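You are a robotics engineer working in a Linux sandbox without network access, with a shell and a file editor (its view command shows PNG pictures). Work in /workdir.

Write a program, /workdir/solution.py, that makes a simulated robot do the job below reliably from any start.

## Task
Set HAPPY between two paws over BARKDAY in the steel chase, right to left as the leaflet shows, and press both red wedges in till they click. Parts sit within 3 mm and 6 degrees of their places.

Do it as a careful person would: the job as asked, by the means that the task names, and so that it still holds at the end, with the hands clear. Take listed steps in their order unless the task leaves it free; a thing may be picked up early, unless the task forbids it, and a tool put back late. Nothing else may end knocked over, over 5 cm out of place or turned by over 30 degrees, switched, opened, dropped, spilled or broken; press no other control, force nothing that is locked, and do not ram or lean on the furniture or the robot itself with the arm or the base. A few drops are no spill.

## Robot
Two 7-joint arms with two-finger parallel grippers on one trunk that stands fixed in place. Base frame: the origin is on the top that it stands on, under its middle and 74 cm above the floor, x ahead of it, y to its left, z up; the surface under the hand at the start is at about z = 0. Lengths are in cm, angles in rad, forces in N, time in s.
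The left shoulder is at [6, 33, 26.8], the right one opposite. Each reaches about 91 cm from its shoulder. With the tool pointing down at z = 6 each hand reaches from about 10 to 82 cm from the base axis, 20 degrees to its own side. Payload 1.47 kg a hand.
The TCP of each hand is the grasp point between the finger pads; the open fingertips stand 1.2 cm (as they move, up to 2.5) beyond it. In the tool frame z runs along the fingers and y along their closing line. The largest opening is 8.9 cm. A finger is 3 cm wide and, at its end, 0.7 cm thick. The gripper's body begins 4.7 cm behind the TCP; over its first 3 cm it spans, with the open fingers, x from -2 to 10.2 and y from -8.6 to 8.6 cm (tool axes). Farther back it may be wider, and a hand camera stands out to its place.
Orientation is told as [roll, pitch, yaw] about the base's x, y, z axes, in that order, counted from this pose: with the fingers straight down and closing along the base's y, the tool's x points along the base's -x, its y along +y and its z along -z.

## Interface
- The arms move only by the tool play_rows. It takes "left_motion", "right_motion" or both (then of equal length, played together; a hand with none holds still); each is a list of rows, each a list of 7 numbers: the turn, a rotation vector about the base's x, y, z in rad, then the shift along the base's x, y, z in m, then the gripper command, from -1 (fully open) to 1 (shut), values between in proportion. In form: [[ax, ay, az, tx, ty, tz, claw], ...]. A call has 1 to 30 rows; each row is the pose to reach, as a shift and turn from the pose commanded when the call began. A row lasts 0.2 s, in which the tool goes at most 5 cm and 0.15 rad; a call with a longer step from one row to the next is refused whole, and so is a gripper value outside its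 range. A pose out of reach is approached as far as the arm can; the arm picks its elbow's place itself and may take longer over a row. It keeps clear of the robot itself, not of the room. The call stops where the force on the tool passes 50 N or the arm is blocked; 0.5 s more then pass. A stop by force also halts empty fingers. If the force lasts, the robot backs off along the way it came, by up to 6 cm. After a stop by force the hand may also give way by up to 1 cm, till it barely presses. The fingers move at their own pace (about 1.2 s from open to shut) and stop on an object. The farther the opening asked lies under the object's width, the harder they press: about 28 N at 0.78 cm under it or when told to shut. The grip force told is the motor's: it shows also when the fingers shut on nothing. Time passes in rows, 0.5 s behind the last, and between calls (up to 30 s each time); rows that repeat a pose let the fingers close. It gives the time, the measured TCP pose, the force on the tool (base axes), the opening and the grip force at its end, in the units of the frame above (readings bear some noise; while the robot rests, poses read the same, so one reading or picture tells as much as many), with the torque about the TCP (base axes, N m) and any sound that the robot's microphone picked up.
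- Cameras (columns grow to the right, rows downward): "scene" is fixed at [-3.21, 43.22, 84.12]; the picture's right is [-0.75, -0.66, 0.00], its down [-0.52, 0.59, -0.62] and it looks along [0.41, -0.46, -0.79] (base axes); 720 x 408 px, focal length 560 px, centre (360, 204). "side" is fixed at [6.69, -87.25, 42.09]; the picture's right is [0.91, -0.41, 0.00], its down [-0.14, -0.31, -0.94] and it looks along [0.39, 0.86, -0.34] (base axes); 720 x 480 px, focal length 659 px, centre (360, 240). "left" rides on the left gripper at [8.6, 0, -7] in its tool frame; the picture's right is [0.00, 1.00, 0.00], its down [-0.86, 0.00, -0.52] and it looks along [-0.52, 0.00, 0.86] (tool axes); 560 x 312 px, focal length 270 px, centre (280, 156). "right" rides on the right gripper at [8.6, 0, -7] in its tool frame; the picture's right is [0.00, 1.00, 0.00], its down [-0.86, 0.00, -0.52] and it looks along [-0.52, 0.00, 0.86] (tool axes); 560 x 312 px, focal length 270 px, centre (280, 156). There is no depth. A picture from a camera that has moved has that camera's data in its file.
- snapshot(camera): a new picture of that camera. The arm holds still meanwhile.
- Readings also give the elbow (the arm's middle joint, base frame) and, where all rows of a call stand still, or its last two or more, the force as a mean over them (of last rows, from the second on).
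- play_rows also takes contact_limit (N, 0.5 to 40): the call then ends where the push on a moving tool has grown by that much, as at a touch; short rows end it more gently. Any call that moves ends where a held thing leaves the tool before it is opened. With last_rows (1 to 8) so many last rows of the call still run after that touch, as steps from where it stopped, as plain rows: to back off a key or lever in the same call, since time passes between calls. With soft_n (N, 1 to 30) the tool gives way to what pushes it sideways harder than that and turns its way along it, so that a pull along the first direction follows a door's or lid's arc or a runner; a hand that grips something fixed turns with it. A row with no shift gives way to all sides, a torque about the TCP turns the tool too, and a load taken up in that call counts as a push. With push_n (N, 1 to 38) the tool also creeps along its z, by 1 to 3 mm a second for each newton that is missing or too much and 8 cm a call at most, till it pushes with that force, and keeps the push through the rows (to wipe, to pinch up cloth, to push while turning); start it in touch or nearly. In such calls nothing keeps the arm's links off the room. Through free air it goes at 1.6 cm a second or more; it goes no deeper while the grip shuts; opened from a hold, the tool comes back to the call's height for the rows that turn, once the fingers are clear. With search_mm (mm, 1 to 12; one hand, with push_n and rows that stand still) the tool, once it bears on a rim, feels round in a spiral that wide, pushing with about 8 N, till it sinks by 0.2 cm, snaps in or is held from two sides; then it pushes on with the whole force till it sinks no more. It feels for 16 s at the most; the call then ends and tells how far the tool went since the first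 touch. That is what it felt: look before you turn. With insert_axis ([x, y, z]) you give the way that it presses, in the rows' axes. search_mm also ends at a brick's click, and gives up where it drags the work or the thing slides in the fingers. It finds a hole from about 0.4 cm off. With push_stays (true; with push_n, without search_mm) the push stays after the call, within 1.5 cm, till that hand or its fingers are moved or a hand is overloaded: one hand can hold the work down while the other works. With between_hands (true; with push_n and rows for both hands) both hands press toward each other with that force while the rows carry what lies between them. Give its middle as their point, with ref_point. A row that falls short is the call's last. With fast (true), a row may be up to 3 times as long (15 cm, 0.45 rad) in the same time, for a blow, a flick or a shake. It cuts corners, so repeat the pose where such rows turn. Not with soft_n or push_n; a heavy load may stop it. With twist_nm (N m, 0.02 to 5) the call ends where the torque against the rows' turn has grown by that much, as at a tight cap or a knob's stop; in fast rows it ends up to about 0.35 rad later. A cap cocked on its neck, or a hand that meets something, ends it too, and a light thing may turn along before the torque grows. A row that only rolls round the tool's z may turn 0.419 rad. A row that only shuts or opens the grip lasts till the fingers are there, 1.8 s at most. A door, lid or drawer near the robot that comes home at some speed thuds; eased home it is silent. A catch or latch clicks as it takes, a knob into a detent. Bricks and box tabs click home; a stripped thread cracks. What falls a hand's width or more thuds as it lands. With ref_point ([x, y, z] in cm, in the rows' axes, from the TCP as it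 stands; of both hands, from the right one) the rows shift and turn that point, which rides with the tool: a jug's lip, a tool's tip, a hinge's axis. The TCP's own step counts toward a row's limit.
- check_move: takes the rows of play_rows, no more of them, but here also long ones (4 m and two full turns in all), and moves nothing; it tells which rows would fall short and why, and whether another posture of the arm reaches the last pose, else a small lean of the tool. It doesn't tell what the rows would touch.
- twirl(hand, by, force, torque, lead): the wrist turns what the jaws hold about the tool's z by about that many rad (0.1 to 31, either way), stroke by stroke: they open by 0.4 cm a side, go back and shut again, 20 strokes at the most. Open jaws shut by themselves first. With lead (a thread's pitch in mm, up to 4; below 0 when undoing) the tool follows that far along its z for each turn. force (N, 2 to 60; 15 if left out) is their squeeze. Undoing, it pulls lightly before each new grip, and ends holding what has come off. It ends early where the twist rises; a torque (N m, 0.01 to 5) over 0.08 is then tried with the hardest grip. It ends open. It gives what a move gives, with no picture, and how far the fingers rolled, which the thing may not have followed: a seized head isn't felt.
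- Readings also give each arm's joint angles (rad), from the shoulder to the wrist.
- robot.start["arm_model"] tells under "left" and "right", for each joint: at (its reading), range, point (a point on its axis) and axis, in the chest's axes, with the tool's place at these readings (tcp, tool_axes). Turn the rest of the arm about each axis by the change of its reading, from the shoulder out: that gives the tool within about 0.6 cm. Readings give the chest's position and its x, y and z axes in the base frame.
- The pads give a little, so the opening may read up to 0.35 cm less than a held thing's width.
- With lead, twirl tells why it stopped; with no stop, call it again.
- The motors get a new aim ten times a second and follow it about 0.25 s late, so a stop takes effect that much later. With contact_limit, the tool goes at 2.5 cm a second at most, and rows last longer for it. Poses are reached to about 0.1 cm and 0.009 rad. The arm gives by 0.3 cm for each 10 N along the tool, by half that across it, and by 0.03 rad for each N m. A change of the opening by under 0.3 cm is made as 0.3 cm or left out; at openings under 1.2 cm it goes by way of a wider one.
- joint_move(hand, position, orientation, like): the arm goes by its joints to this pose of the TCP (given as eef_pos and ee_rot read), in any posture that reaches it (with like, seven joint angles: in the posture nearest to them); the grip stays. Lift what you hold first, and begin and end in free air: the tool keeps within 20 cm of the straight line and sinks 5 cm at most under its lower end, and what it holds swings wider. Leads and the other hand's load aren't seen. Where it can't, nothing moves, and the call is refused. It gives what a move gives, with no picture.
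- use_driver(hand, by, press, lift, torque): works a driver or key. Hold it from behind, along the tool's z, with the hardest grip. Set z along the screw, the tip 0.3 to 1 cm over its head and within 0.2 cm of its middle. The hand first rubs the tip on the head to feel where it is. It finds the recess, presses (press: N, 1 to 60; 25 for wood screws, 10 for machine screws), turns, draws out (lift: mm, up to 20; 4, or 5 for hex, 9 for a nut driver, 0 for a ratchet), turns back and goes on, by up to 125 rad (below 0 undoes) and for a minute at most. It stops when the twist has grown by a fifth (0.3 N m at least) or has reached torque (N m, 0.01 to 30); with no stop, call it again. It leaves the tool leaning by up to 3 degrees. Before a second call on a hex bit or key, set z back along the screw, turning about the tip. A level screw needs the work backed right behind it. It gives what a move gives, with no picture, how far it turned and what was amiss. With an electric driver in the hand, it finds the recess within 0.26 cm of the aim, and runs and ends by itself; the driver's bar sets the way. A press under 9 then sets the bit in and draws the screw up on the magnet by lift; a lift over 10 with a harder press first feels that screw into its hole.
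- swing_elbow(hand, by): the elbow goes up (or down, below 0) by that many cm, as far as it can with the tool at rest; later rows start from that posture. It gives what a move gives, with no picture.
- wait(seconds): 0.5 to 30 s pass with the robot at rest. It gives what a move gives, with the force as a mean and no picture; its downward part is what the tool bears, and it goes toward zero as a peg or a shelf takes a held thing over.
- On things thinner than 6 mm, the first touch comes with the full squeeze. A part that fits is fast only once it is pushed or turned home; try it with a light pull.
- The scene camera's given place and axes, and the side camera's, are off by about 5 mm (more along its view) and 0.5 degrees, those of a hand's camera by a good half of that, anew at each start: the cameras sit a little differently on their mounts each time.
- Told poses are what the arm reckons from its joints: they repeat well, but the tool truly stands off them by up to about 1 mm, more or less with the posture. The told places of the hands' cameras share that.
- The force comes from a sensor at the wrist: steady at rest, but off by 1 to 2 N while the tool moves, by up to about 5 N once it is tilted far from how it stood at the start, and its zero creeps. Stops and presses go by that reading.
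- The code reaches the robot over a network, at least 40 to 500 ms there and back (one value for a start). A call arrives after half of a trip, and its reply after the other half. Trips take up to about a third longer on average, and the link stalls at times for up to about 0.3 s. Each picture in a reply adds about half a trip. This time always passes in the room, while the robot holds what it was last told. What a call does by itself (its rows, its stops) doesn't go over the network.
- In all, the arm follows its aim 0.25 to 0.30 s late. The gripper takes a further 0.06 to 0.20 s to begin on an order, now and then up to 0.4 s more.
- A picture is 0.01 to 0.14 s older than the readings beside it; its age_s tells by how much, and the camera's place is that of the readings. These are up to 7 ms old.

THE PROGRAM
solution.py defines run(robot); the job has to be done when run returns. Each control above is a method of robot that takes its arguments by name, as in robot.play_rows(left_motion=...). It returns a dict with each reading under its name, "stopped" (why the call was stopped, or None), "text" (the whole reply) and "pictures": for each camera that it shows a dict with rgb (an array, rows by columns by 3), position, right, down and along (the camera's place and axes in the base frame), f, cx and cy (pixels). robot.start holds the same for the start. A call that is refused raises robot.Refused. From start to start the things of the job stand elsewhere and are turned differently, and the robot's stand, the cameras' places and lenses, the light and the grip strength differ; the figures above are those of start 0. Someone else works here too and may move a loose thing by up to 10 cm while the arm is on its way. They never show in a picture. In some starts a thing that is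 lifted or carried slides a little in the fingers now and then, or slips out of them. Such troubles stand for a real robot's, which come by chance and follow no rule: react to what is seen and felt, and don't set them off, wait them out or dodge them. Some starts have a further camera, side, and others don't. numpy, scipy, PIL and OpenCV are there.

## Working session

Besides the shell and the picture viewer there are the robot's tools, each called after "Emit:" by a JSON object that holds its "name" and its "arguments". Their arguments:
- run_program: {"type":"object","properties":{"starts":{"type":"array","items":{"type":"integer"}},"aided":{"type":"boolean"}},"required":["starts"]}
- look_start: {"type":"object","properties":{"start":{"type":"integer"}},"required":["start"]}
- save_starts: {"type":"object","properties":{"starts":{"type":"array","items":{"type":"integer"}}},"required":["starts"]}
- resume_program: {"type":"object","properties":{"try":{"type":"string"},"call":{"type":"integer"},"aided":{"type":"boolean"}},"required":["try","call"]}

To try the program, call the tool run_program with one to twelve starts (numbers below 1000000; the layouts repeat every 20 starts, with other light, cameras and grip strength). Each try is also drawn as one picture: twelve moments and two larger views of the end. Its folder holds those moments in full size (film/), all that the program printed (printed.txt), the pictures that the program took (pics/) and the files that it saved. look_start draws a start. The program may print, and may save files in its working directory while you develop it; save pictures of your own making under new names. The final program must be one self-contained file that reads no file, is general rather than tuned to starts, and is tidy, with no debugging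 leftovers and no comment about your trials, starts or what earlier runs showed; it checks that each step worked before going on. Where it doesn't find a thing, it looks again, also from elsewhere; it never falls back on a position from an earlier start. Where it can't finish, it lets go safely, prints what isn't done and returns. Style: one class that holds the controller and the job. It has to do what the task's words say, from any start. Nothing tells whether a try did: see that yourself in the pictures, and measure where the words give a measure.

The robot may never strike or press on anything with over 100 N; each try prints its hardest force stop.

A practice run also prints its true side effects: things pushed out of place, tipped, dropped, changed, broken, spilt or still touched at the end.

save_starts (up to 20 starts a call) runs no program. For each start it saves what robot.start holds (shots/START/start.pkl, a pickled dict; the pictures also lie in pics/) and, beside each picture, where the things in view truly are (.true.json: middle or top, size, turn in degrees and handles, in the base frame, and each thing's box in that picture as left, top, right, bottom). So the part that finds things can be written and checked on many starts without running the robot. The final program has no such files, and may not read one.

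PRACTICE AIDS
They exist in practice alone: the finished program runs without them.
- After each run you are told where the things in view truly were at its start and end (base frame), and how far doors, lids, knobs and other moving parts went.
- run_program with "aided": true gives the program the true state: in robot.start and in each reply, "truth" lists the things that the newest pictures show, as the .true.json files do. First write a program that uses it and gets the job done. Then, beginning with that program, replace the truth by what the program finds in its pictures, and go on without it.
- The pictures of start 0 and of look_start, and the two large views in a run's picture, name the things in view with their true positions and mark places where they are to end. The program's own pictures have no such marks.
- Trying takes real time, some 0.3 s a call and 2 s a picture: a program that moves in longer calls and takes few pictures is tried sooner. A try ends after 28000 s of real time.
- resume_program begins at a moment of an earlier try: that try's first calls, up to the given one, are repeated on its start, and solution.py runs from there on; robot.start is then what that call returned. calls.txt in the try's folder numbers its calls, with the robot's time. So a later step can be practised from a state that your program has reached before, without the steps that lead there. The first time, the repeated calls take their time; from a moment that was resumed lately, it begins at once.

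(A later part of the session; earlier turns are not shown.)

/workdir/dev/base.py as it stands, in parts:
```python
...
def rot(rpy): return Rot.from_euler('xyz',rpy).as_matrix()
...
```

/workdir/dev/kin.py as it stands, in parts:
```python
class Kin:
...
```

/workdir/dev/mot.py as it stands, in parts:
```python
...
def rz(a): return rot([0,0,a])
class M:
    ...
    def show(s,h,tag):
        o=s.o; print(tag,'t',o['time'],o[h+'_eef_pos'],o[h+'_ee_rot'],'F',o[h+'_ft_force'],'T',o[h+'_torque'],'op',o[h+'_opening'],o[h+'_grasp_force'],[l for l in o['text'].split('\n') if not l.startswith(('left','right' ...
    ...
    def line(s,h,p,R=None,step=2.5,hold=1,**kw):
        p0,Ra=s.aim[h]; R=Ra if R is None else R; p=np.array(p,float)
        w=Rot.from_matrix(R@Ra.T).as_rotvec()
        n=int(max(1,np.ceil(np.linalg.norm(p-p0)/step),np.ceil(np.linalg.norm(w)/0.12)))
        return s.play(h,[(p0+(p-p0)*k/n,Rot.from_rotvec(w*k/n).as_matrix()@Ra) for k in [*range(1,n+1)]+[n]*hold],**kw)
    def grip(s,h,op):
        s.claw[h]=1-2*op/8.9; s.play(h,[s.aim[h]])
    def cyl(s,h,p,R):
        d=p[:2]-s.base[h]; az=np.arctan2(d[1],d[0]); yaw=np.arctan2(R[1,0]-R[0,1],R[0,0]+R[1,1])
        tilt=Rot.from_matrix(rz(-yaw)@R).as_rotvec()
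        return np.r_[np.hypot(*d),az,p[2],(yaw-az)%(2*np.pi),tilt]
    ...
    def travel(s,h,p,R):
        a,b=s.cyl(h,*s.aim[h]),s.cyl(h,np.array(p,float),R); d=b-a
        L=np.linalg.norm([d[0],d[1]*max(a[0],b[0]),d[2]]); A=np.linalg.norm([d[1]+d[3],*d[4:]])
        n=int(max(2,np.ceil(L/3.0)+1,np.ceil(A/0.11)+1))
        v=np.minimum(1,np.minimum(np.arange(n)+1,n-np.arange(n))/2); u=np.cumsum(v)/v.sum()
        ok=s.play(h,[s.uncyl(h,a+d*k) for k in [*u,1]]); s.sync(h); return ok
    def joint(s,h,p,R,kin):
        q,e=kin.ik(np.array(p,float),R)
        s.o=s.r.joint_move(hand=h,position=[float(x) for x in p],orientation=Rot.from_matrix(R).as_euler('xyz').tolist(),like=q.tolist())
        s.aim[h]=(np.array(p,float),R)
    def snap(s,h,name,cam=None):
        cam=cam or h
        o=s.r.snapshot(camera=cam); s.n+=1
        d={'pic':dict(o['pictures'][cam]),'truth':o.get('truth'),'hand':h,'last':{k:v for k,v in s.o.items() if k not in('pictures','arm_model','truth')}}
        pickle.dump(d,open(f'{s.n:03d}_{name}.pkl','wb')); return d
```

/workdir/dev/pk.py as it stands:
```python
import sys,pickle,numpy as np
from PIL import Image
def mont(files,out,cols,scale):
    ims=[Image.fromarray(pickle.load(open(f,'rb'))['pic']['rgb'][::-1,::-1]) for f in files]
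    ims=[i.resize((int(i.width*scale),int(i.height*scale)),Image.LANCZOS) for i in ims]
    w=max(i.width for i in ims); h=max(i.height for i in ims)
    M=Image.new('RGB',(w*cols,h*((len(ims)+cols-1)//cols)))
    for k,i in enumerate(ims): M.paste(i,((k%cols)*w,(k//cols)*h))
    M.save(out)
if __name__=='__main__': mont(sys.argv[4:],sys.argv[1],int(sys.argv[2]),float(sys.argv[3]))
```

View /workdir/tmp/m.png

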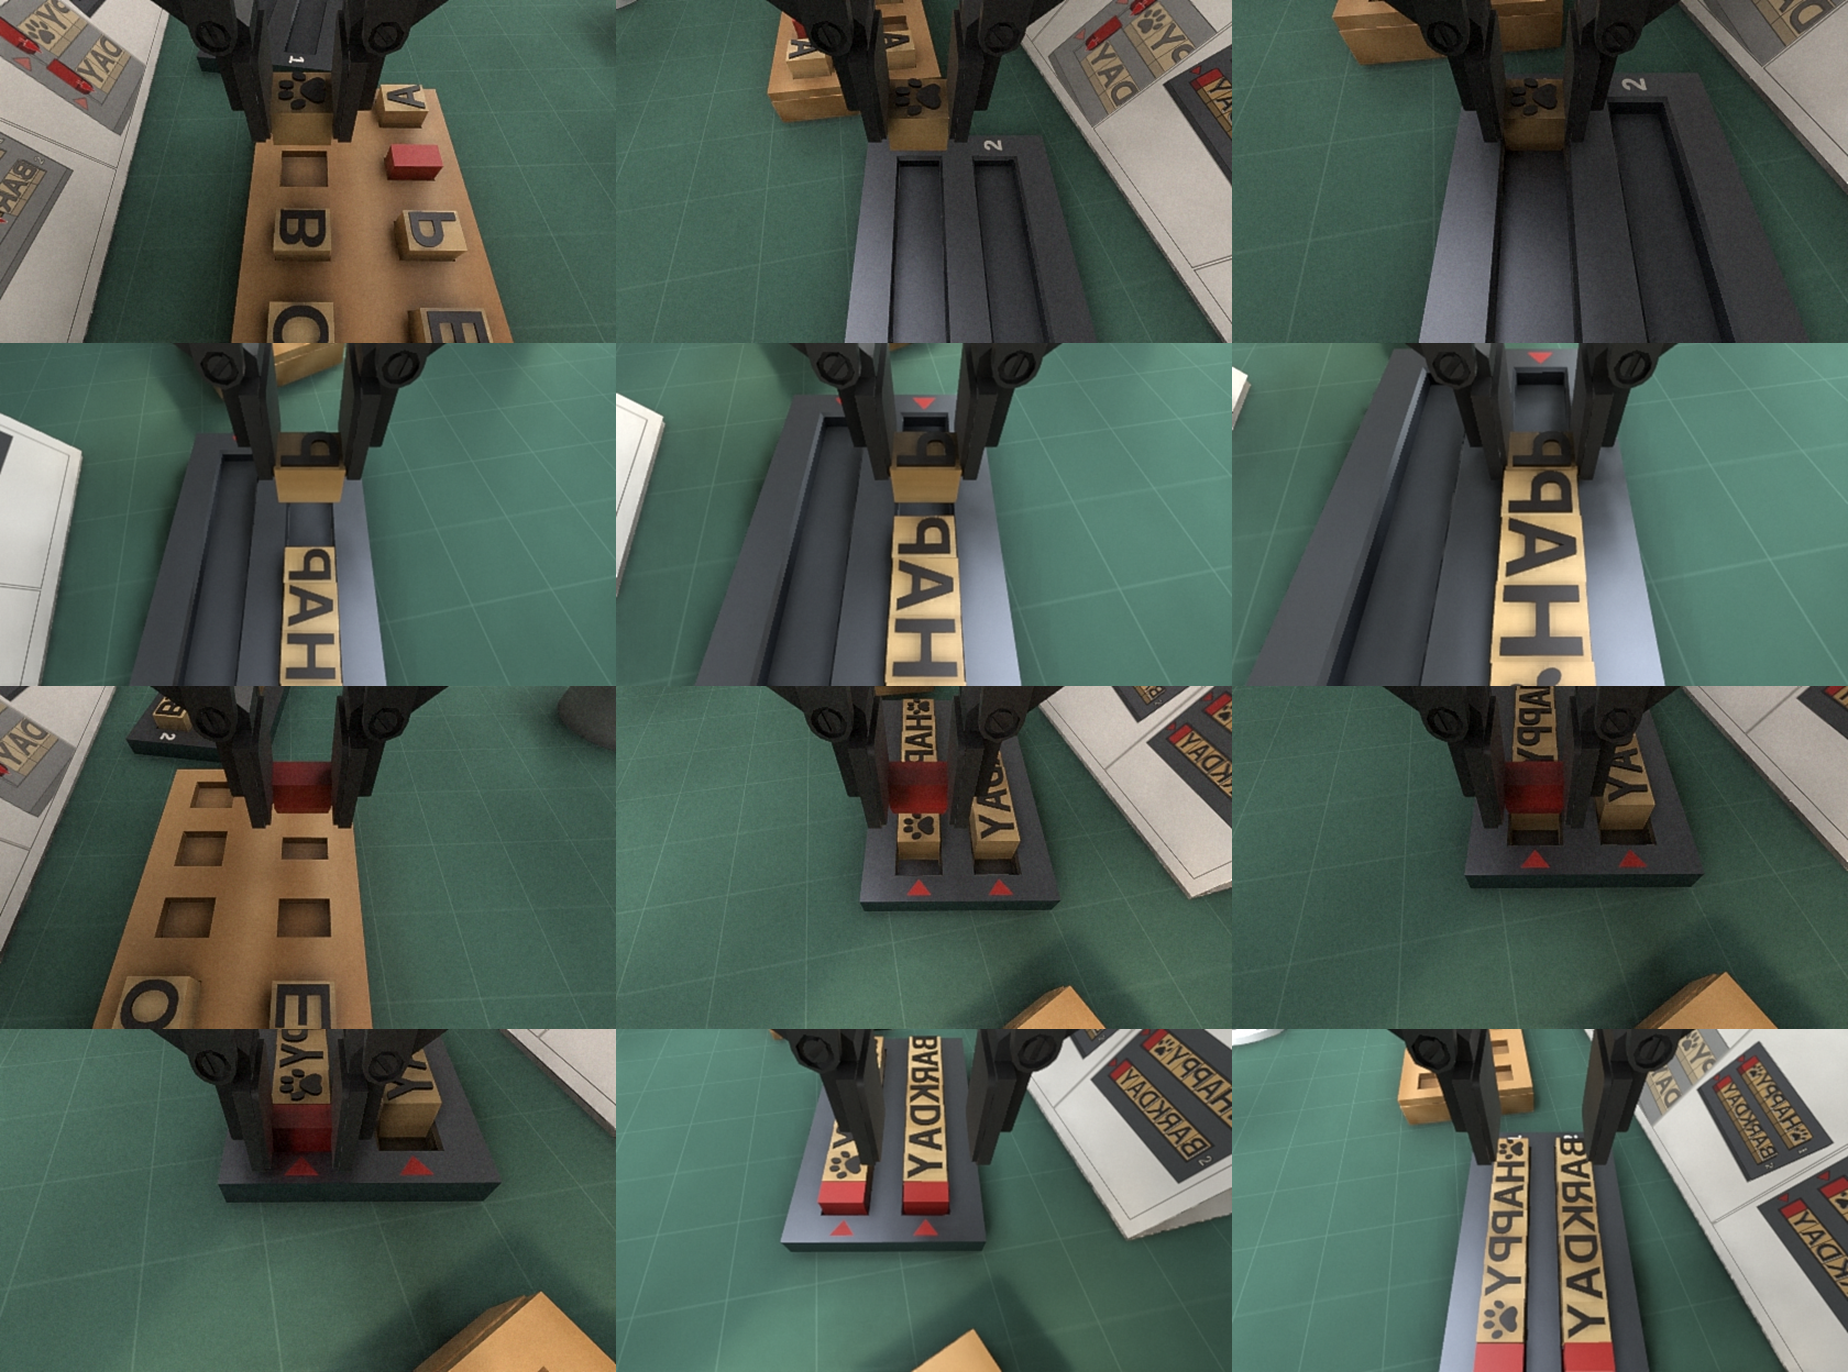

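```bash
cd /workdir; cat > dev/ex5.py <<'EOF'
def run(robot):
    m=M(robot); kin={h:Kin(robot.start,h) for h in m.aim} if 'arm_model' in robot.start else None
    print(robot.start.keys())
    C=np.array([37.1,-5.5,0]); cy=np.radians(79.4); Rc=rz(cy); h='right'
    m.grip(h,0)
    for yl in (2.42,-2.42):
        x=-7.4
        m.travel(h,C+Rc@[x,yl,10.5],rz(cy+np.pi/2)); m.snap(h,'over')
        m.line(h,C+Rc@[x,yl,6.2])
        m.line(h,C+Rc@[x,yl,4.5],step=0.15,contact_limit=3); m.show(h,'touch'); m.snap(h,'touch')
        for k in range(12):
            m.line(h,m.aim[h][0]-[0,0,0.1],hold=2); m.show(h,'  w')
            if abs(m.o[h+'_ft_force'][2])>36: break
        print([k for k in m.o])
        m.line(h,C+Rc@[x,yl,10.5]); m.show(h,'up'); d=m.snap(h,'after'); print([t for t in d['truth'] if 'wedge' in t['name']])
EOF
cat dev/base.py dev/kin.py dev/mot.py dev/ex5.py > solution.py
```

```text
(no output)
```

Emit:
{"name": "resume_program", "arguments": {"try": "006_start0", "call": 349, "aided": true}}

```text
start 0: the program ran to its end; ended at 779 s after 39 calls; force stops 0; side effects: none; picture: runs/007_start0/film.png
truly, at the start (base frame, cm): steel type chase middle [37.1, -5.5, 0.9], turned 79.0 degrees; paw print type middle [36.2, 15.2, 3.6], turned -92.0 degrees; letter h type middle [43.0, -39.8, 3.6], turned -69.0 degrees; letter a type middle [36.0, 11.0, 3.6], turned -92.0 degrees; letter p type middle [30.3, 19.7, 3.6], turned -92.0 degrees; letter p type middle [38.4, -28.0, 3.6], turned -69.0 degrees; letter y type middle [36.7, 27.8, 3.6], turned -92.0 degrees; paw print type middle [31.3, -26.3, 3.6], turned -69.0 degrees; letter b type middle [36.3, 19.4, 3.6], turned -92.0 degrees; letter a type middle [30.0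, 11.3, 3.6], turned -92.0 degrees; letter r type middle [34.4, -34.1, 3.6], turned -69.0 degrees; letter k type middle [30.7, 28.1, 3.6], turned -92.0 degrees; letter d type middle [36.9, -24.1, 3.6], turned -69.0 degrees; letter a type middle [41.5, -35.8, 3.6], turned -69.0 degrees; letter y type middle [35.9, -38.0, 3.6], turned -69.0 degrees; red locking wedge middle [30.2, 15.5, 3.5], turned -92.0 degrees
truly, at the end (base frame, cm): steel type chase middle [37.1, -5.5, 0.9], turned 79.0 degrees; paw print type middle [36.0, 1.8, 1.9], turned 79.0 degrees; letter h type middle [35.7, -0.3, 1.9], turned 79.0 degrees; letter a type middle [35.2, -2.4, 1.9], turned 79.0 degrees; letter p type middle [34.9, -4.5, 1.9], turned 79.0 degrees; letter p type middle [34.5, -6.3, 1.9], turned 79.0 degrees; letter y type middle [34.2, -8.3, 1.9], turned 79.0 degrees; paw print type middle [33.7, -10.5, 1.9], turned 79.0 degrees; letter b type middle [40.8, 1.1, 1.9], turned 79.0 degrees; letter a type middle [40.4, -1.0, 1.9], turned 79.0 degrees; letter r type middle [40.0, -3.1, 1.9], turned 79.0 degrees; letter k type middle [39.6, -5.1, 1.9], turned 79.0 degrees; letter d type middle [39.3, -7.2, 1.9], turned 79.0 degrees; letter a type middle [38.8, -9.3, 1.9], turned 79.0 degrees; letter y type middle [38.4, -11.4, 1.9], turned 79.0 degrees; red locking wedge middle [33.4, -12.4, 1.8], turned 79.0 degrees
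 op 0.0 19.9 []
[{'name': 'red locking wedge', 'centre': [33.4, -12.4, 1.8], 'size': [1.4, 2.5, 2.1], 'yaw': 79.0, 'tilt': 0, 'foot_top_z': [0.7, 2.8]}]
touch t 757.1 [38.15, -13.21, 5.26] [0.005, 0.004, 2.957] F [0.3, -0.1, 0.5] T [-0.02, 0.07, 0.02] op 0.0 20.7 ['heard: snap', "stopped in row 9 (right hand): the force on the tool changed by as much as was asked; the commanded pose now lies on the row's line, as far along as the tool got"]
  w t 759.4 [38.15, -13.21, 5.25] [0.005, 0.004, 2.957] F [-0.2, -0.7, 2.7] T [-0.04, 0.1, 0.01] op 0.0 21.7 []
  w t 761.0 [38.15, -13.2, 5.25] [0.005, 0.004, 2.957] F [-1.1, -2.0, 5.9] T [-0.05, 0.11, 0.06] op 0.0 21.9 []
  w t 762.6 [38.16, -13.19, 5.25] [0.007, 0.002, 2.959] F [-1.8, -2.9, 8.7] T [-0.06, 0.15, 0.08] op 0.0 22.0 []
  w t 764.2 [38.15, -13.17, 5.24] [0.007, 0.002, 2.959] F [-3.0, -3.7, 11.8] T [-0.1, 0.17, 0.08] op 0.0 22.0 []
  w t 765.7 [38.15, -13.16, 5.24] [0.007, 0.002, 2.959] F [-3.4, -4.7, 14.5] T [-0.13, 0.21, 0.06] op 0.0 22.5 []
  w t 767.3 [38.16, -13.14, 5.23] [0.009, 0.002, 2.959] F [-4.2, -5.5, 17.5] T [-0.17, 0.23, 0.06] op 0.0 22.6 []
  w t 768.9 [38.16, -13.14, 5.23] [0.007, 0.003, 2.959] F [-3.6, -5.1, 19.3] T [-0.13, 0.22, 0.06] op 0.0 21.9 []
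  w t 770.5 [38.17, -13.13, 5.23] [0.007, 0.003, 2.959] F [-4.4, -5.9, 22.3] T [-0.17, 0.25, 0.08] op 0.0 21.7 []
  w t 772.0 [38.17, -13.13, 5.22] [0.007, 0.003, 2.959] F [-5.2, -6.9, 25.2] T [-0.17, 0.28, 0.07] op 0.0 21.6 []
  w t 773.6 [38.17, -13.13, 5.22] [0.009, 0.003, 2.959] F [-6.1, -7.9, 28.0] T [-0.2, 0.29, 0.07] op 0.0 21.8 []
  w t 775.2 [38.18, -13.12, 5.22] [0.009, 0.003, 2.959] F [-6.8, -8.7, 30.8] T [-0.24, 0.32, 0.08] op 0.0 22.0 []
  w t 776.8 [38.18, -13.12, 5.22] [0.009, 0.002, 2.959] F [-7.5, -9.7, 33.8] T [-0.25, 0.36, 0.07] op 0.0 21.8 []
['stopped', 'text', 'time', 'left_eef_pos', 'left_ee_rot', 'left_ft_force', 'left_mean force', 'left_torque', 'left_opening', 'left_grasp_force', 'left_joint angles', 'left_elbow', 'right_eef_pos', 'right_ee_rot', 'right_ft_force', 'right_mean force', 'right_torque', 'right_opening', 'right_grasp_force', 'right_joint angles', 'right_elbow', "right joints allow a turn about the tool's z of", 'chest position', 'chest axes', 'truth', 'pictures']
up t 778.6 [38.15, -13.26, 10.5] [-0.001, 0.0, 2.955] F [0.3, 0.2, -0.2] T [-0.03, 0.06, 0.01] op 0.0 20.3 []
[{'name': 'red locking wedge', 'centre': [33.4, -12.4, 1.8], 'size': [1.4, 2.5, 2.1], 'yaw': 79.0, 'tilt': 0, 'foot_top_z': [0.7, 2.8]}]
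```

```bash
cd /workdir; R=$(ls -d runs/* | tail -1); echo $R; cut -c1-420 $R/printed.txt
```

```text
runs/007_start0
dict_keys(['stopped', 'text', 'time', 'left_eef_pos', 'left_ee_rot', 'left_ft_force', 'left_torque', 'left_opening', 'left_grasp_force', 'left_joint angles', 'left_elbow', 'right_eef_pos', 'right_ee_rot', 'right_ft_force', 'right_torque', 'right_opening', 'right_grasp_force', 'right_joint angles', 'right_elbow', "right joints allow a turn about the tool's z of", 'chest position', 'chest axes', 'truth', 'pictures', 'a
touch t 728.6 [33.35, -12.27, 5.35] [0.005, 0.003, 2.956] F [0.5, 0.3, 0.3] T [-0.03, 0.1, 0.02] op 0.0 20.6 ["stopped in row 8 (right hand): the force on the tool changed by as much as was asked; the commanded pose now lies on the row's line, as far along as the tool got"]
  w t 730.8 [33.39, -12.3, 5.34] [0.003, 0.002, 2.956] F [-0.8, 0.4, 3.0] T [0.01, 0.12, 0.03] op 0.0 21.7 []
  w t 732.4 [33.39, -12.26, 5.33] [0.005, 0.003, 2.956] F [-0.8, -0.8, 5.7] T [-0.05, 0.13, 0.02] op 0.0 22.0 []
  w t 733.9 [33.39, -12.27, 5.33] [0.003, 0.003, 2.956] F [-1.4, 0.0, 8.2] T [0.01, 0.17, 0.03] op 0.0 22.2 []
  w t 735.5 [33.4, -12.22, 5.32] [0.005, 0.002, 2.956] F [-2.2, -1.4, 11.3] T [-0.08, 0.2, 0.02] op 0.0 22.1 []
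  w t 737.0 [33.41, -12.21, 5.33] [0.005, 0.002, 2.958] F [-2.7, -1.5, 13.9] T [-0.09, 0.23, 0.02] op 0.0 22.1 []
  w t 738.6 [33.4, -12.27, 5.21] [0.005, 0.002, 2.956] F [-3.6, -2.8, 15.1] T [-0.1, 0.22, -0.02] op 0.0 21.8 ['heard: snap']
  w t 740.2 [33.4, -12.26, 5.21] [0.005, 0.002, 2.956] F [-3.7, -2.8, 15.3] T [-0.1, 0.22, -0.02] op 0.0 22.0 []
  w t 741.8 [33.41, -12.26, 5.2] [0.005, 0.002, 2.956] F [-4.5, -3.9, 20.4] T [-0.11, 0.24, -0.01] op 0.0 22.3 []
  w t 743.3 [33.42, -12.25, 5.2] [0.007, 0.002, 2.957] F [-5.4, -4.8, 23.6] T [-0.15, 0.25, 0.0] op 0.0 22.0 []
  w t 745.0 [33.42, -12.25, 5.2] [0.007, 0.002, 2.959] F [-6.1, -5.9, 26.7] T [-0.16, 0.28, 0.02] op 0.0 22.5 []
  w t 746.5 [33.43, -12.24, 5.2] [0.007, 0.002, 2.959] F [-6.9, -7.0, 29.8] T [-0.18, 0.3, 0.04] op 0.0 22.0 []
  w t 748.1 [33.43, -12.24, 5.19] [0.009, 0.002, 2.959] F [-7.6, -7.9, 33.1] T [-0.22, 0.33, 0.04] op 0.0 22.2 []
['stopped', 'text', 'time', 'left_eef_pos', 'left_ee_rot', 'left_ft_force', 'left_mean force', 'left_torque', 'left_opening', 'left_grasp_force', 'left_joint angles', 'left_elbow', 'right_eef_pos', 'right_ee_rot', 'right_ft_force', 'right_mean force', 'right_torque', 'right_opening', 'right_grasp_force', 'right_joint angles', 'right_elbow', "right joints allow a turn about the tool's z of", 'chest position', 'chest a
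up t 749.9 [33.38, -12.39, 10.51] [0.005, 0.004, 2.957] F [0.4, 0.4, -0.4] T [-0.06, 0.07, 0.01] op 0.0 19.9 []
[{'name': 'red locking wedge', 'centre': [33.4, -12.4, 1.8], 'size': [1.4, 2.5, 2.1], 'yaw': 79.0, 'tilt': 0, 'foot_top_z': [0.7, 2.8]}]
touch t 757.1 [38.15, -13.21, 5.26] [0.005, 0.004, 2.957] F [0.3, -0.1, 0.5] T [-0.02, 0.07, 0.02] op 0.0 20.7 ['heard: snap', "stopped in row 9 (right hand): the force on the tool changed by as much as was asked; the commanded pose now lies on the row's line, as far along as the tool got"]
  w t 759.4 [38.15, -13.21, 5.25] [0.005, 0.004, 2.957] F [-0.2, -0.7, 2.7] T [-0.04, 0.1, 0.01] op 0.0 21.7 []
  w t 761.0 [38.15, -13.2, 5.25] [0.005, 0.004, 2.957] F [-1.1, -2.0, 5.9] T [-0.05, 0.11, 0.06] op 0.0 21.9 []
  w t 762.6 [38.16, -13.19, 5.25] [0.007, 0.002, 2.959] F [-1.8, -2.9, 8.7] T [-0.06, 0.15, 0.08] op 0.0 22.0 []
  w t 764.2 [38.15, -13.17, 5.24] [0.007, 0.002, 2.959] F [-3.0, -3.7, 11.8] T [-0.1, 0.17, 0.08] op 0.0 22.0 []
  w t 765.7 [38.15, -13.16, 5.24] [0.007, 0.002, 2.959] F [-3.4, -4.7, 14.5] T [-0.13, 0.21, 0.06] op 0.0 22.5 []
  w t 767.3 [38.16, -13.14, 5.23] [0.009, 0.002, 2.959] F [-4.2, -5.5, 17.5] T [-0.17, 0.23, 0.06] op 0.0 22.6 []
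  w t 768.9 [38.16, -13.14, 5.23] [0.007, 0.003, 2.959] F [-3.6, -5.1, 19.3] T [-0.13, 0.22, 0.06] op 0.0 21.9 []
  w t 770.5 [38.17, -13.13, 5.23] [0.007, 0.003, 2.959] F [-4.4, -5.9, 22.3] T [-0.17, 0.25, 0.08] op 0.0 21.7 []
  w t 772.0 [38.17, -13.13, 5.22] [0.007, 0.003, 2.959] F [-5.2, -6.9, 25.2] T [-0.17, 0.28, 0.07] op 0.0 21.6 []
  w t 773.6 [38.17, -13.13, 5.22] [0.009, 0.003, 2.959] F [-6.1, -7.9, 28.0] T [-0.2, 0.29, 0.07] op 0.0 21.8 []
  w t 775.2 [38.18, -13.12, 5.22] [0.009, 0.003, 2.959] F [-6.8, -8.7, 30.8] T [-0.24, 0.32, 0.08] op 0.0 22.0 []
  w t 776.8 [38.18, -13.12, 5.22] [0.009, 0.002, 2.959] F [-7.5, -9.7, 33.8] T [-0.25, 0.36, 0.07] op 0.0 21.8 []
['stopped', 'text', 'time', 'left_eef_pos', 'left_ee_rot', 'left_ft_force', 'left_mean force', 'left_torque', 'left_opening', 'left_grasp_force', 'left_joint angles', 'left_elbow', 'right_eef_pos', 'right_ee_rot', 'right_ft_force', 'right_mean force', 'right_torque', 'right_opening', 'right_grasp_force', 'right_joint angles', 'right_elbow', "right joints allow a turn about the tool's z of", 'chest position', 'chest a
up t 778.6 [38.15, -13.26, 10.5] [-0.001, 0.0, 2.955] F [0.3, 0.2, -0.2] T [-0.03, 0.06, 0.01] op 0.0 20.3 []
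[{'name': 'red locking wedge', 'centre': [33.4, -12.4, 1.8], 'size': [1.4, 2.5, 2.1], 'yaw': 79.0, 'tilt': 0, 'foot_top_z': [0.7, 2.8]}]
```

```bash
cd /workdir; ls . dev runs; cat > dev/ex6.py <<'EOF'
def run(robot):
    m=M(robot); kin={h:Kin(robot.start,h) for h in m.aim}
    T=robot.start['truth']; ch=T[0]; P=T[1:]
    C=np.array([*ch['centre'][:2],0]); cy=np.radians(ch['yaw']); Rc=rz(cy)
    home={'left':([26,36,30],rz(-1.57)),'right':([26,-36,30],rz(1.57))}
    for h in home:
        p,R=m.aim[h]; m.line(h,[p[0]-3,p[1],max(p[2],32)])
    for h in home: m.joint(h,*home[h],kin[h])
    rng=np.random.default_rng(int(abs(C[0]*100)))
    for h,sg in (('left',1),('right',-1)):
        m.claw[h]=-1
        m.travel(h,[24,24*sg,36],rz(-1.57*sg)@rot([0,0.25,0])); m.snap(h,f'survey')
        m.travel(h,[28,10*sg,38],rz(0.0 if sg*0 else 0.0)@rot([0,0.35,0])); m.snap(h,f'survey')
        Q=[t for t in P if (t['centre'][1]-C[1])*sg>0]
        ty=np.radians(Q[0]['yaw']); G=np.mean([t['centre'] for t in Q],0)*[1,1,0]
        m.claw[h]=1-2*3.6/8.9
        for k,(f,dx,z) in enumerate([(0,0,18),(np.pi,0,18),(0,-3,12),(0,4,12),(np.pi,3,12),(np.pi,-4,12),(-np.pi/2,0,15)]):
            p=G+rz(ty)@[dx,0,z]; R=rz(ty+f+rng.uniform(-.25,.25))
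            c=m.cyl(h,p,R)
            if c[0]<22 or min(c[3],2*np.pi-c[3])<0.5: continue
            m.travel(h,p,R); m.snap(h,'tray')
        m.line(h,m.aim[h][0]*[1,1,0]+[0,0,20])
        for k,(f,dx,dy,z) in enumerate([(0,0,0,17),(0,-6,2.4,10.5),(0,5,-2.4,10.5),(np.pi/2,0,0,14),(np.pi,0,0,17),(np.pi,6,-2.4,10.5),(np.pi,-5,2.4,10.5),(-np.pi/2,0,0,14)]):
            p=C+Rc@[dx,dy,z]; R=rz(cy+f+rng.uniform(-.15,.15))
            c=m.cyl(h,p,R)
            if c[0]<22 or min(c[3],2*np.pi-c[3])<0.4: continue
            m.travel(h,p,R); m.snap(h,'chase')
        m.line(h,m.aim[h][0]*[1,1,0]+[0,0,22])
        m.travel(h,*home[h]); m.joint(h,*home[h],kin[h])
EOF
cat dev/base.py dev/kin.py dev/mot.py dev/ex6.py > solution.py
```

```text
.:
dev
pics
runs
shots
solution.py
start0
tmp

dev:
base.py
ex1.py
ex2.py
ex3.py
ex4.py
ex5.py
kin.py
mont.py
mot.py
pk.py
truth.py
vis.py

runs:
002_start13
003_start0
004_start0
005_start0
006_start0
007_start0
```

Emit:
{"name": "run_program", "arguments": {"starts": [0,1,2,9,10,15], "aided": true}}

```text
start 0: the program ran to its end; ended at 237 s after 91 calls; force stops 0; side effects: none; picture: runs/008_start0/film.png
truly, at the start (base frame, cm): steel type chase middle [37.1, -5.5, 0.9], turned 79.0 degrees; paw print type middle [36.2, 15.2, 3.6], turned -92.0 degrees; letter h type middle [43.0, -39.8, 3.6], turned -69.0 degrees; letter a type middle [36.0, 11.0, 3.6], turned -92.0 degrees; letter p type middle [30.3, 19.7, 3.6], turned -92.0 degrees; letter p type middle [38.4, -28.0, 3.6], turned -69.0 degrees; letter y type middle [36.7, 27.8, 3.6], turned -92.0 degrees; paw print type middle [31.3, -26.3, 3.6], turned -69.0 degrees; letter b type middle [36.3, 19.4, 3.6], turned -92.0 degrees; letter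 a type middle [30.0, 11.3, 3.6], turned -92.0 degrees; letter r type middle [34.4, -34.1, 3.6], turned -69.0 degrees; letter k type middle [30.7, 28.1, 3.6], turned -92.0 degrees; letter d type middle [36.9, -24.1, 3.6], turned -69.0 degrees; letter a type middle [41.5, -35.8, 3.6], turned -69.0 degrees; letter y type middle [35.9, -38.0, 3.6], turned -69.0 degrees; red locking wedge middle [30.2, 15.5, 3.5], turned -92.0 degrees
truly, at the end (base frame, cm): steel type chase middle [37.1, -5.5, 0.9], turned 79.0 degrees; paw print type middle [36.2, 15.2, 3.6], turned -92.0 degrees; letter h type middle [43.0, -39.8, 3.6], turned -69.0 degrees; letter a type middle [36.0, 11.0, 3.6], turned -92.0 degrees; letter p type middle [30.3, 19.7, 3.6], turned -92.0 degrees; letter p type middle [38.4, -28.0, 3.6], turned -69.0 degrees; letter y type middle [36.7, 27.8, 3.6], turned -92.0 degrees; paw print type middle [31.3, -26.3, 3.6], turned -69.0 degrees; letter b type middle [36.3, 19.4, 3.6], turned -92.0 degrees; letter a type middle [30.0, 11.3, 3.6], turned -92.0 degrees; letter r type middle [34.4, -34.1, 3.6], turned -69.0 degrees; letter k type middle [30.7, 28.1, 3.6], turned -92.0 degrees; letter d type middle [36.9, -24.1, 3.6], turned -69.0 degrees; letter a type middle [41.5, -35.8, 3.6], turned -69.0 degrees; letter y type middle [35.9, -38.0, 3.6], turned -69.0 degrees; red locking wedge middle [30.2, 15.5, 3.5], turned -92.0 degrees

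start 1: the program ran to its end; ended at 220 s after 83 calls; force stops 0; side effects: none; picture: runs/008_start1/film.png
truly, at the start (base frame, cm): steel type chase middle [34.9, 2.2, 0.9], turned -18.0 degrees; paw print type middle [38.3, 26.1, 3.6], turned -74.0 degrees; letter h type middle [41.7, -31.0, 3.6], turned -68.0 degrees; letter a type middle [39.5, 22.0, 3.6], turned -74.0 degrees; letter p type middle [31.4, 28.5, 3.6], turned -74.0 degrees; letter p type middle [37.0, -19.3, 3.6], turned -68.0 degrees; letter y type middle [34.9, 38.2, 3.6], turned -74.0 degrees; paw print type middle [29.8, -17.7, 3.6], turned -68.0 degrees; letter b type middle [37.2, 30.1, 3.6], turned -74.0 degrees; letter a type middle [33.7, 20.4, 3.6], turned -74.0 degrees; letter r type middle [33.0, -25.5, 3.6], turned -68.0 degrees; letter k type middle [29.1, 36.5, 3.6], turned -74.0 degrees; letter d type middle [35.4, -15.4, 3.6], turned -68.0 degrees; letter a type middle [40.2, -27.1, 3.6], turned -68.0 degrees; letter y type middle [34.6, -29.4, 3.6], turned -68.0 degrees; red locking wedge middle [32.6, 24.4, 3.5], turned -74.0 degrees
truly, at the end (base frame, cm): steel type chase middle [34.9, 2.2, 0.9], turned -18.0 degrees; paw print type middle [38.3, 26.1, 3.6], turned -74.0 degrees; letter h type middle [41.7, -31.0, 3.6], turned -68.0 degrees; letter a type middle [39.5, 22.0, 3.6], turned -74.0 degrees; letter p type middle [31.4, 28.5, 3.6], turned -74.0 degrees; letter p type middle [37.0, -19.3, 3.6], turned -68.0 degrees; letter y type middle [34.9, 38.2, 3.6], turned -74.0 degrees; paw print type middle [29.8, -17.7, 3.6], turned -68.0 degrees; letter b type middle [37.2, 30.1, 3.6], turned -74.0 degrees; letter a type middle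 [33.7, 20.4, 3.6], turned -74.0 degrees; letter r type middle [33.0, -25.5, 3.6], turned -68.0 degrees; letter k type middle [29.1, 36.5, 3.6], turned -74.0 degrees; letter d type middle [35.4, -15.4, 3.6], turned -68.0 degrees; letter a type middle [40.2, -27.1, 3.6], turned -68.0 degrees; letter y type middle [34.6, -29.4, 3.6], turned -68.0 degrees; red locking wedge middle [32.6, 24.4, 3.5], turned -74.0 degrees

start 2: the program ran to its end; ended at 183 s after 84 calls; force stops 0; side effects: none; picture: runs/008_start2/film.png
truly, at the start (base frame, cm): steel type chase middle [34.0, -14.4, 0.9], turned 173.0 degrees; paw print type middle [38.8, 3.9, 3.6], turned -68.0 degrees; letter h type middle [41.2, -55.2, 3.6], turned -101.0 degrees; letter a type middle [40.3, 0.0, 3.6], turned -68.0 degrees; letter p type middle [31.6, 5.5, 3.6], turned -68.0 degrees; letter p type middle [43.5, -42.8, 3.6], turned -101.0 degrees; letter y type middle [34.0, 15.5, 3.6], turned -68.0 degrees; paw print type middle [38.4, -37.6, 3.6], turned -101.0 degrees; letter b type middle [37.2, 7.8, 3.6], turned -68.0 degrees; letter a type middle [34.8, -2.3, 3.6], turned -68.0 degrees; letter r type middle [36.9, -45.8, 3.6], turned -101.0 degrees; letter k type middle [28.5, 13.3, 3.6], turned -68.0 degrees; letter d type middle [44.3, -38.7, 3.6], turned -101.0 degrees; letter a type middle [42.0, -51.1, 3.6], turned -101.0 degrees; letter y type middle [36.1, -50.0, 3.6], turned -101.0 degrees; red locking wedge middle [33.2, 1.6, 3.5], turned -68.0 degrees
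truly, at the end (base frame, cm): steel type chase middle [34.0, -14.4, 0.9], turned 173.0 degrees; paw print type middle [38.8, 3.9, 3.6], turned -68.0 degrees; letter h type middle [41.2, -55.2, 3.6], turned -101.0 degrees; letter a type middle [40.3, 0.0, 3.6], turned -68.0 degrees; letter p type middle [31.6, 5.5, 3.6], turned -68.0 degrees; letter p type middle [43.5, -42.8, 3.6], turned -101.0 degrees; letter y type middle [34.0, 15.5, 3.6], turned -68.0 degrees; paw print type middle [38.4, -37.6, 3.6], turned -101.0 degrees; letter b type middle [37.2, 7.8, 3.6], turned -68.0 degrees; letter a type middle [34.8, -2.3, 3.6], turned -68.0 degrees; letter r type middle [36.9, -45.8, 3.6], turned -101.0 degrees; letter k type middle [28.5, 13.3, 3.6], turned -68.0 degrees; letter d type middle [44.3, -38.7, 3.6], turned -101.0 degrees; letter a type middle [42.0, -51.1, 3.6], turned -101.0 degrees; letter y type middle [36.1, -50.0, 3.6], turned -101.0 degrees; red locking wedge middle [33.2, 1.6, 3.5], turned -68.0 degrees

start 9: the program ran to its end; ended at 197 s after 87 calls; force stops 0; side effects: none; picture: runs/008_start9/film.png
truly, at the start (base frame, cm): steel type chase middle [37.7, 0.8, 0.9], turned -91.0 degrees; paw print type middle [33.9, 24.0, 3.6], turned -92.0 degrees; letter h type middle [37.1, -37.1, 3.6], turned -114.0 degrees; letter a type middle [33.7, 19.8, 3.6], turned -92.0 degrees; letter p type middle [28.0, 28.4, 3.6], turned -92.0 degrees; letter p type middle [42.2, -25.6, 3.6], turned -114.0 degrees; letter y type middle [34.3, 36.5, 3.6], turned -92.0 degrees; paw print type middle [38.4, -19.3, 3.6], turned -114.0 degrees; letter b type middle [34.0, 28.2, 3.6], turned -92.0 degrees; letter a type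 middle [27.7, 20.0, 3.6], turned -92.0 degrees; letter r type middle [35.0, -27.0, 3.6], turned -114.0 degrees; letter k type middle [28.3, 36.8, 3.6], turned -92.0 degrees; letter d type middle [43.9, -21.8, 3.6], turned -114.0 degrees; letter a type middle [38.8, -33.3, 3.6], turned -114.0 degrees; letter y type middle [33.3, -30.9, 3.6], turned -114.0 degrees; red locking wedge middle [27.9, 24.2, 3.5], turned -92.0 degrees
truly, at the end (base frame, cm): steel type chase middle [37.7, 0.8, 0.9], turned -91.0 degrees; paw print type middle [33.9, 24.0, 3.6], turned -92.0 degrees; letter h type middle [37.1, -37.1, 3.6], turned -114.0 degrees; letter a type middle [33.7, 19.8, 3.6], turned -92.0 degrees; letter p type middle [28.0, 28.4, 3.6], turned -92.0 degrees; letter p type middle [42.2, -25.6, 3.6], turned -114.0 degrees; letter y type middle [34.3, 36.5, 3.6], turned -92.0 degrees; paw print type middle [38.4, -19.3, 3.6], turned -114.0 degrees; letter b type middle [34.0, 28.2, 3.6], turned -92.0 degrees; letter a type middle [27.7, 20.0, 3.6], turned -92.0 degrees; letter r type middle [35.0, -27.0, 3.6], turned -114.0 degrees; letter k type middle [28.3, 36.8, 3.6], turned -92.0 degrees; letter d type middle [43.9, -21.8, 3.6], turned -114.0 degrees; letter a type middle [38.8, -33.3, 3.6], turned -114.0 degrees; letter y type middle [33.3, -30.9, 3.6], turned -114.0 degrees; red locking wedge middle [27.9, 24.2, 3.5], turned -92.0 degrees

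start 10: the program ran to its end; ended at 184 s after 85 calls; force stops 0; side effects: none; picture: runs/008_start10/film.png
truly, at the start (base frame, cm): steel type chase middle [32.3, -4.6, 0.9], turned 144.0 degrees; paw print type middle [37.1, 17.2, 3.6], turned -79.0 degrees; letter h type middle [41.0, -36.2, 3.6], turned -80.0 degrees; letter a type middle [37.9, 13.1, 3.6], turned -79.0 degrees; letter p type middle [30.5, 20.2, 3.6], turned -79.0 degrees; letter p type middle [38.8, -23.8, 3.6], turned -80.0 degrees; letter y type middle [34.8, 29.6, 3.6], turned -79.0 degrees; paw print type middle [32.1, -20.7, 3.6], turned -80.0 degrees; letter b type middle [36.4, 21.3, 3.6], turned -79.0 degrees; letter a type middle [32.0, 11.9, 3.6], turned -79.0 degrees; letter r type middle [33.6, -29.0, 3.6], turned -80.0 degrees; letter k type middle [28.9, 28.4, 3.6], turned -79.0 degrees; letter d type middle [38.0, -19.6, 3.6], turned -80.0 degrees; letter a type middle [40.3, -32.0, 3.6], turned -80.0 degrees; letter y type middle [34.4, -33.1, 3.6], turned -80.0 degrees; red locking wedge middle [31.3, 16.1, 3.5], turned -79.0 degrees
truly, at the end (base frame, cm): steel type chase middle [32.3, -4.6, 0.9], turned 144.0 degrees; paw print type middle [37.1, 17.2, 3.6], turned -79.0 degrees; letter h type middle [41.0, -36.2, 3.6], turned -80.0 degrees; letter a type middle [37.9, 13.1, 3.6], turned -79.0 degrees; letter p type middle [30.5, 20.2, 3.6], turned -79.0 degrees; letter p type middle [38.8, -23.8, 3.6], turned -80.0 degrees; letter y type middle [34.8, 29.6, 3.6], turned -79.0 degrees; paw print type middle [32.1, -20.7, 3.6], turned -80.0 degrees; letter b type middle [36.4, 21.3, 3.6], turned -79.0 degrees; letter a type middle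 [32.0, 11.9, 3.6], turned -79.0 degrees; letter r type middle [33.6, -29.0, 3.6], turned -80.0 degrees; letter k type middle [28.9, 28.4, 3.6], turned -79.0 degrees; letter d type middle [38.0, -19.6, 3.6], turned -80.0 degrees; letter a type middle [40.3, -32.0, 3.6], turned -80.0 degrees; letter y type middle [34.4, -33.1, 3.6], turned -80.0 degrees; red locking wedge middle [31.3, 16.1, 3.5], turned -79.0 degrees

start 15: the program ran to its end; ended at 174 s after 80 calls; force stops 0; side effects: none; picture: runs/008_start15/film.png
truly, at the start (base frame, cm): steel type chase middle [34.9, -9.7, 0.9], turned -155.0 degrees; paw print type middle [35.2, 9.2, 3.6], turned -117.0 degrees; letter h type middle [35.8, -43.9, 3.6], turned -93.0 degrees; letter a type middle [33.3, 5.5, 3.6], turned -117.0 degrees; letter p type middle [31.8, 15.7, 3.6], turned -117.0 degrees; letter p type middle [36.4, -31.3, 3.6], turned -93.0 degrees; letter y type middle [40.9, 20.4, 3.6], turned -117.0 degrees; paw print type middle [30.6, -26.8, 3.6], turned -93.0 degrees; letter b type middle [37.1, 12.9, 3.6], turned -117.0 degrees; letter a type middle [28.0, 8.2, 3.6], turned -117.0 degrees; letter r type middle [30.2, -35.2, 3.6], turned -93.0 degrees; letter k type middle [35.6, 23.1, 3.6], turned -117.0 degrees; letter d type middle [36.6, -27.2, 3.6], turned -93.0 degrees; letter a type middle [36.0, -39.7, 3.6], turned -93.0 degrees; letter y type middle [30.0, -39.4, 3.6], turned -93.0 degrees; red locking wedge middle [29.9, 11.9, 3.5], turned -117.0 degrees
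truly, at the end (base frame, cm): steel type chase middle [34.9, -9.7, 0.9], turned -155.0 degrees; paw print type middle [35.2, 9.2, 3.6], turned -117.0 degrees; letter h type middle [35.8, -43.9, 3.6], turned -93.0 degrees; letter a type middle [33.3, 5.5, 3.6], turned -117.0 degrees; letter p type middle [31.8, 15.7, 3.6], turned -117.0 degrees; letter p type middle [36.4, -31.3, 3.6], turned -93.0 degrees; letter y type middle [40.9, 20.4, 3.6], turned -117.0 degrees; paw print type middle [30.6, -26.8, 3.6], turned -93.0 degrees; letter b type middle [37.1, 12.9, 3.6], turned -117.0 degrees; letter a type middle [28.0, 8.2, 3.6], turned -117.0 degrees; letter r type middle [30.2, -35.2, 3.6], turned -93.0 degrees; letter k type middle [35.6, 23.1, 3.6], turned -117.0 degrees; letter d type middle [36.6, -27.2, 3.6], turned -93.0 degrees; letter a type middle [36.0, -39.7, 3.6], turned -93.0 degrees; letter y type middle [30.0, -39.4, 3.6], turned -93.0 degrees; red locking wedge middle [29.9, 11.9, 3.5], turned -117.0 degrees
```

```bash
cd /workdir; python3 dev/pk.py tmp/m.png 4 0.85 runs/008_start{1,2,10,15}/*survey.pkl;  python3 dev/pk.py tmp/m2.png 5 0.68 runs/008_start10/*{tray,chase}.pkl
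```

```text
(no output)
```

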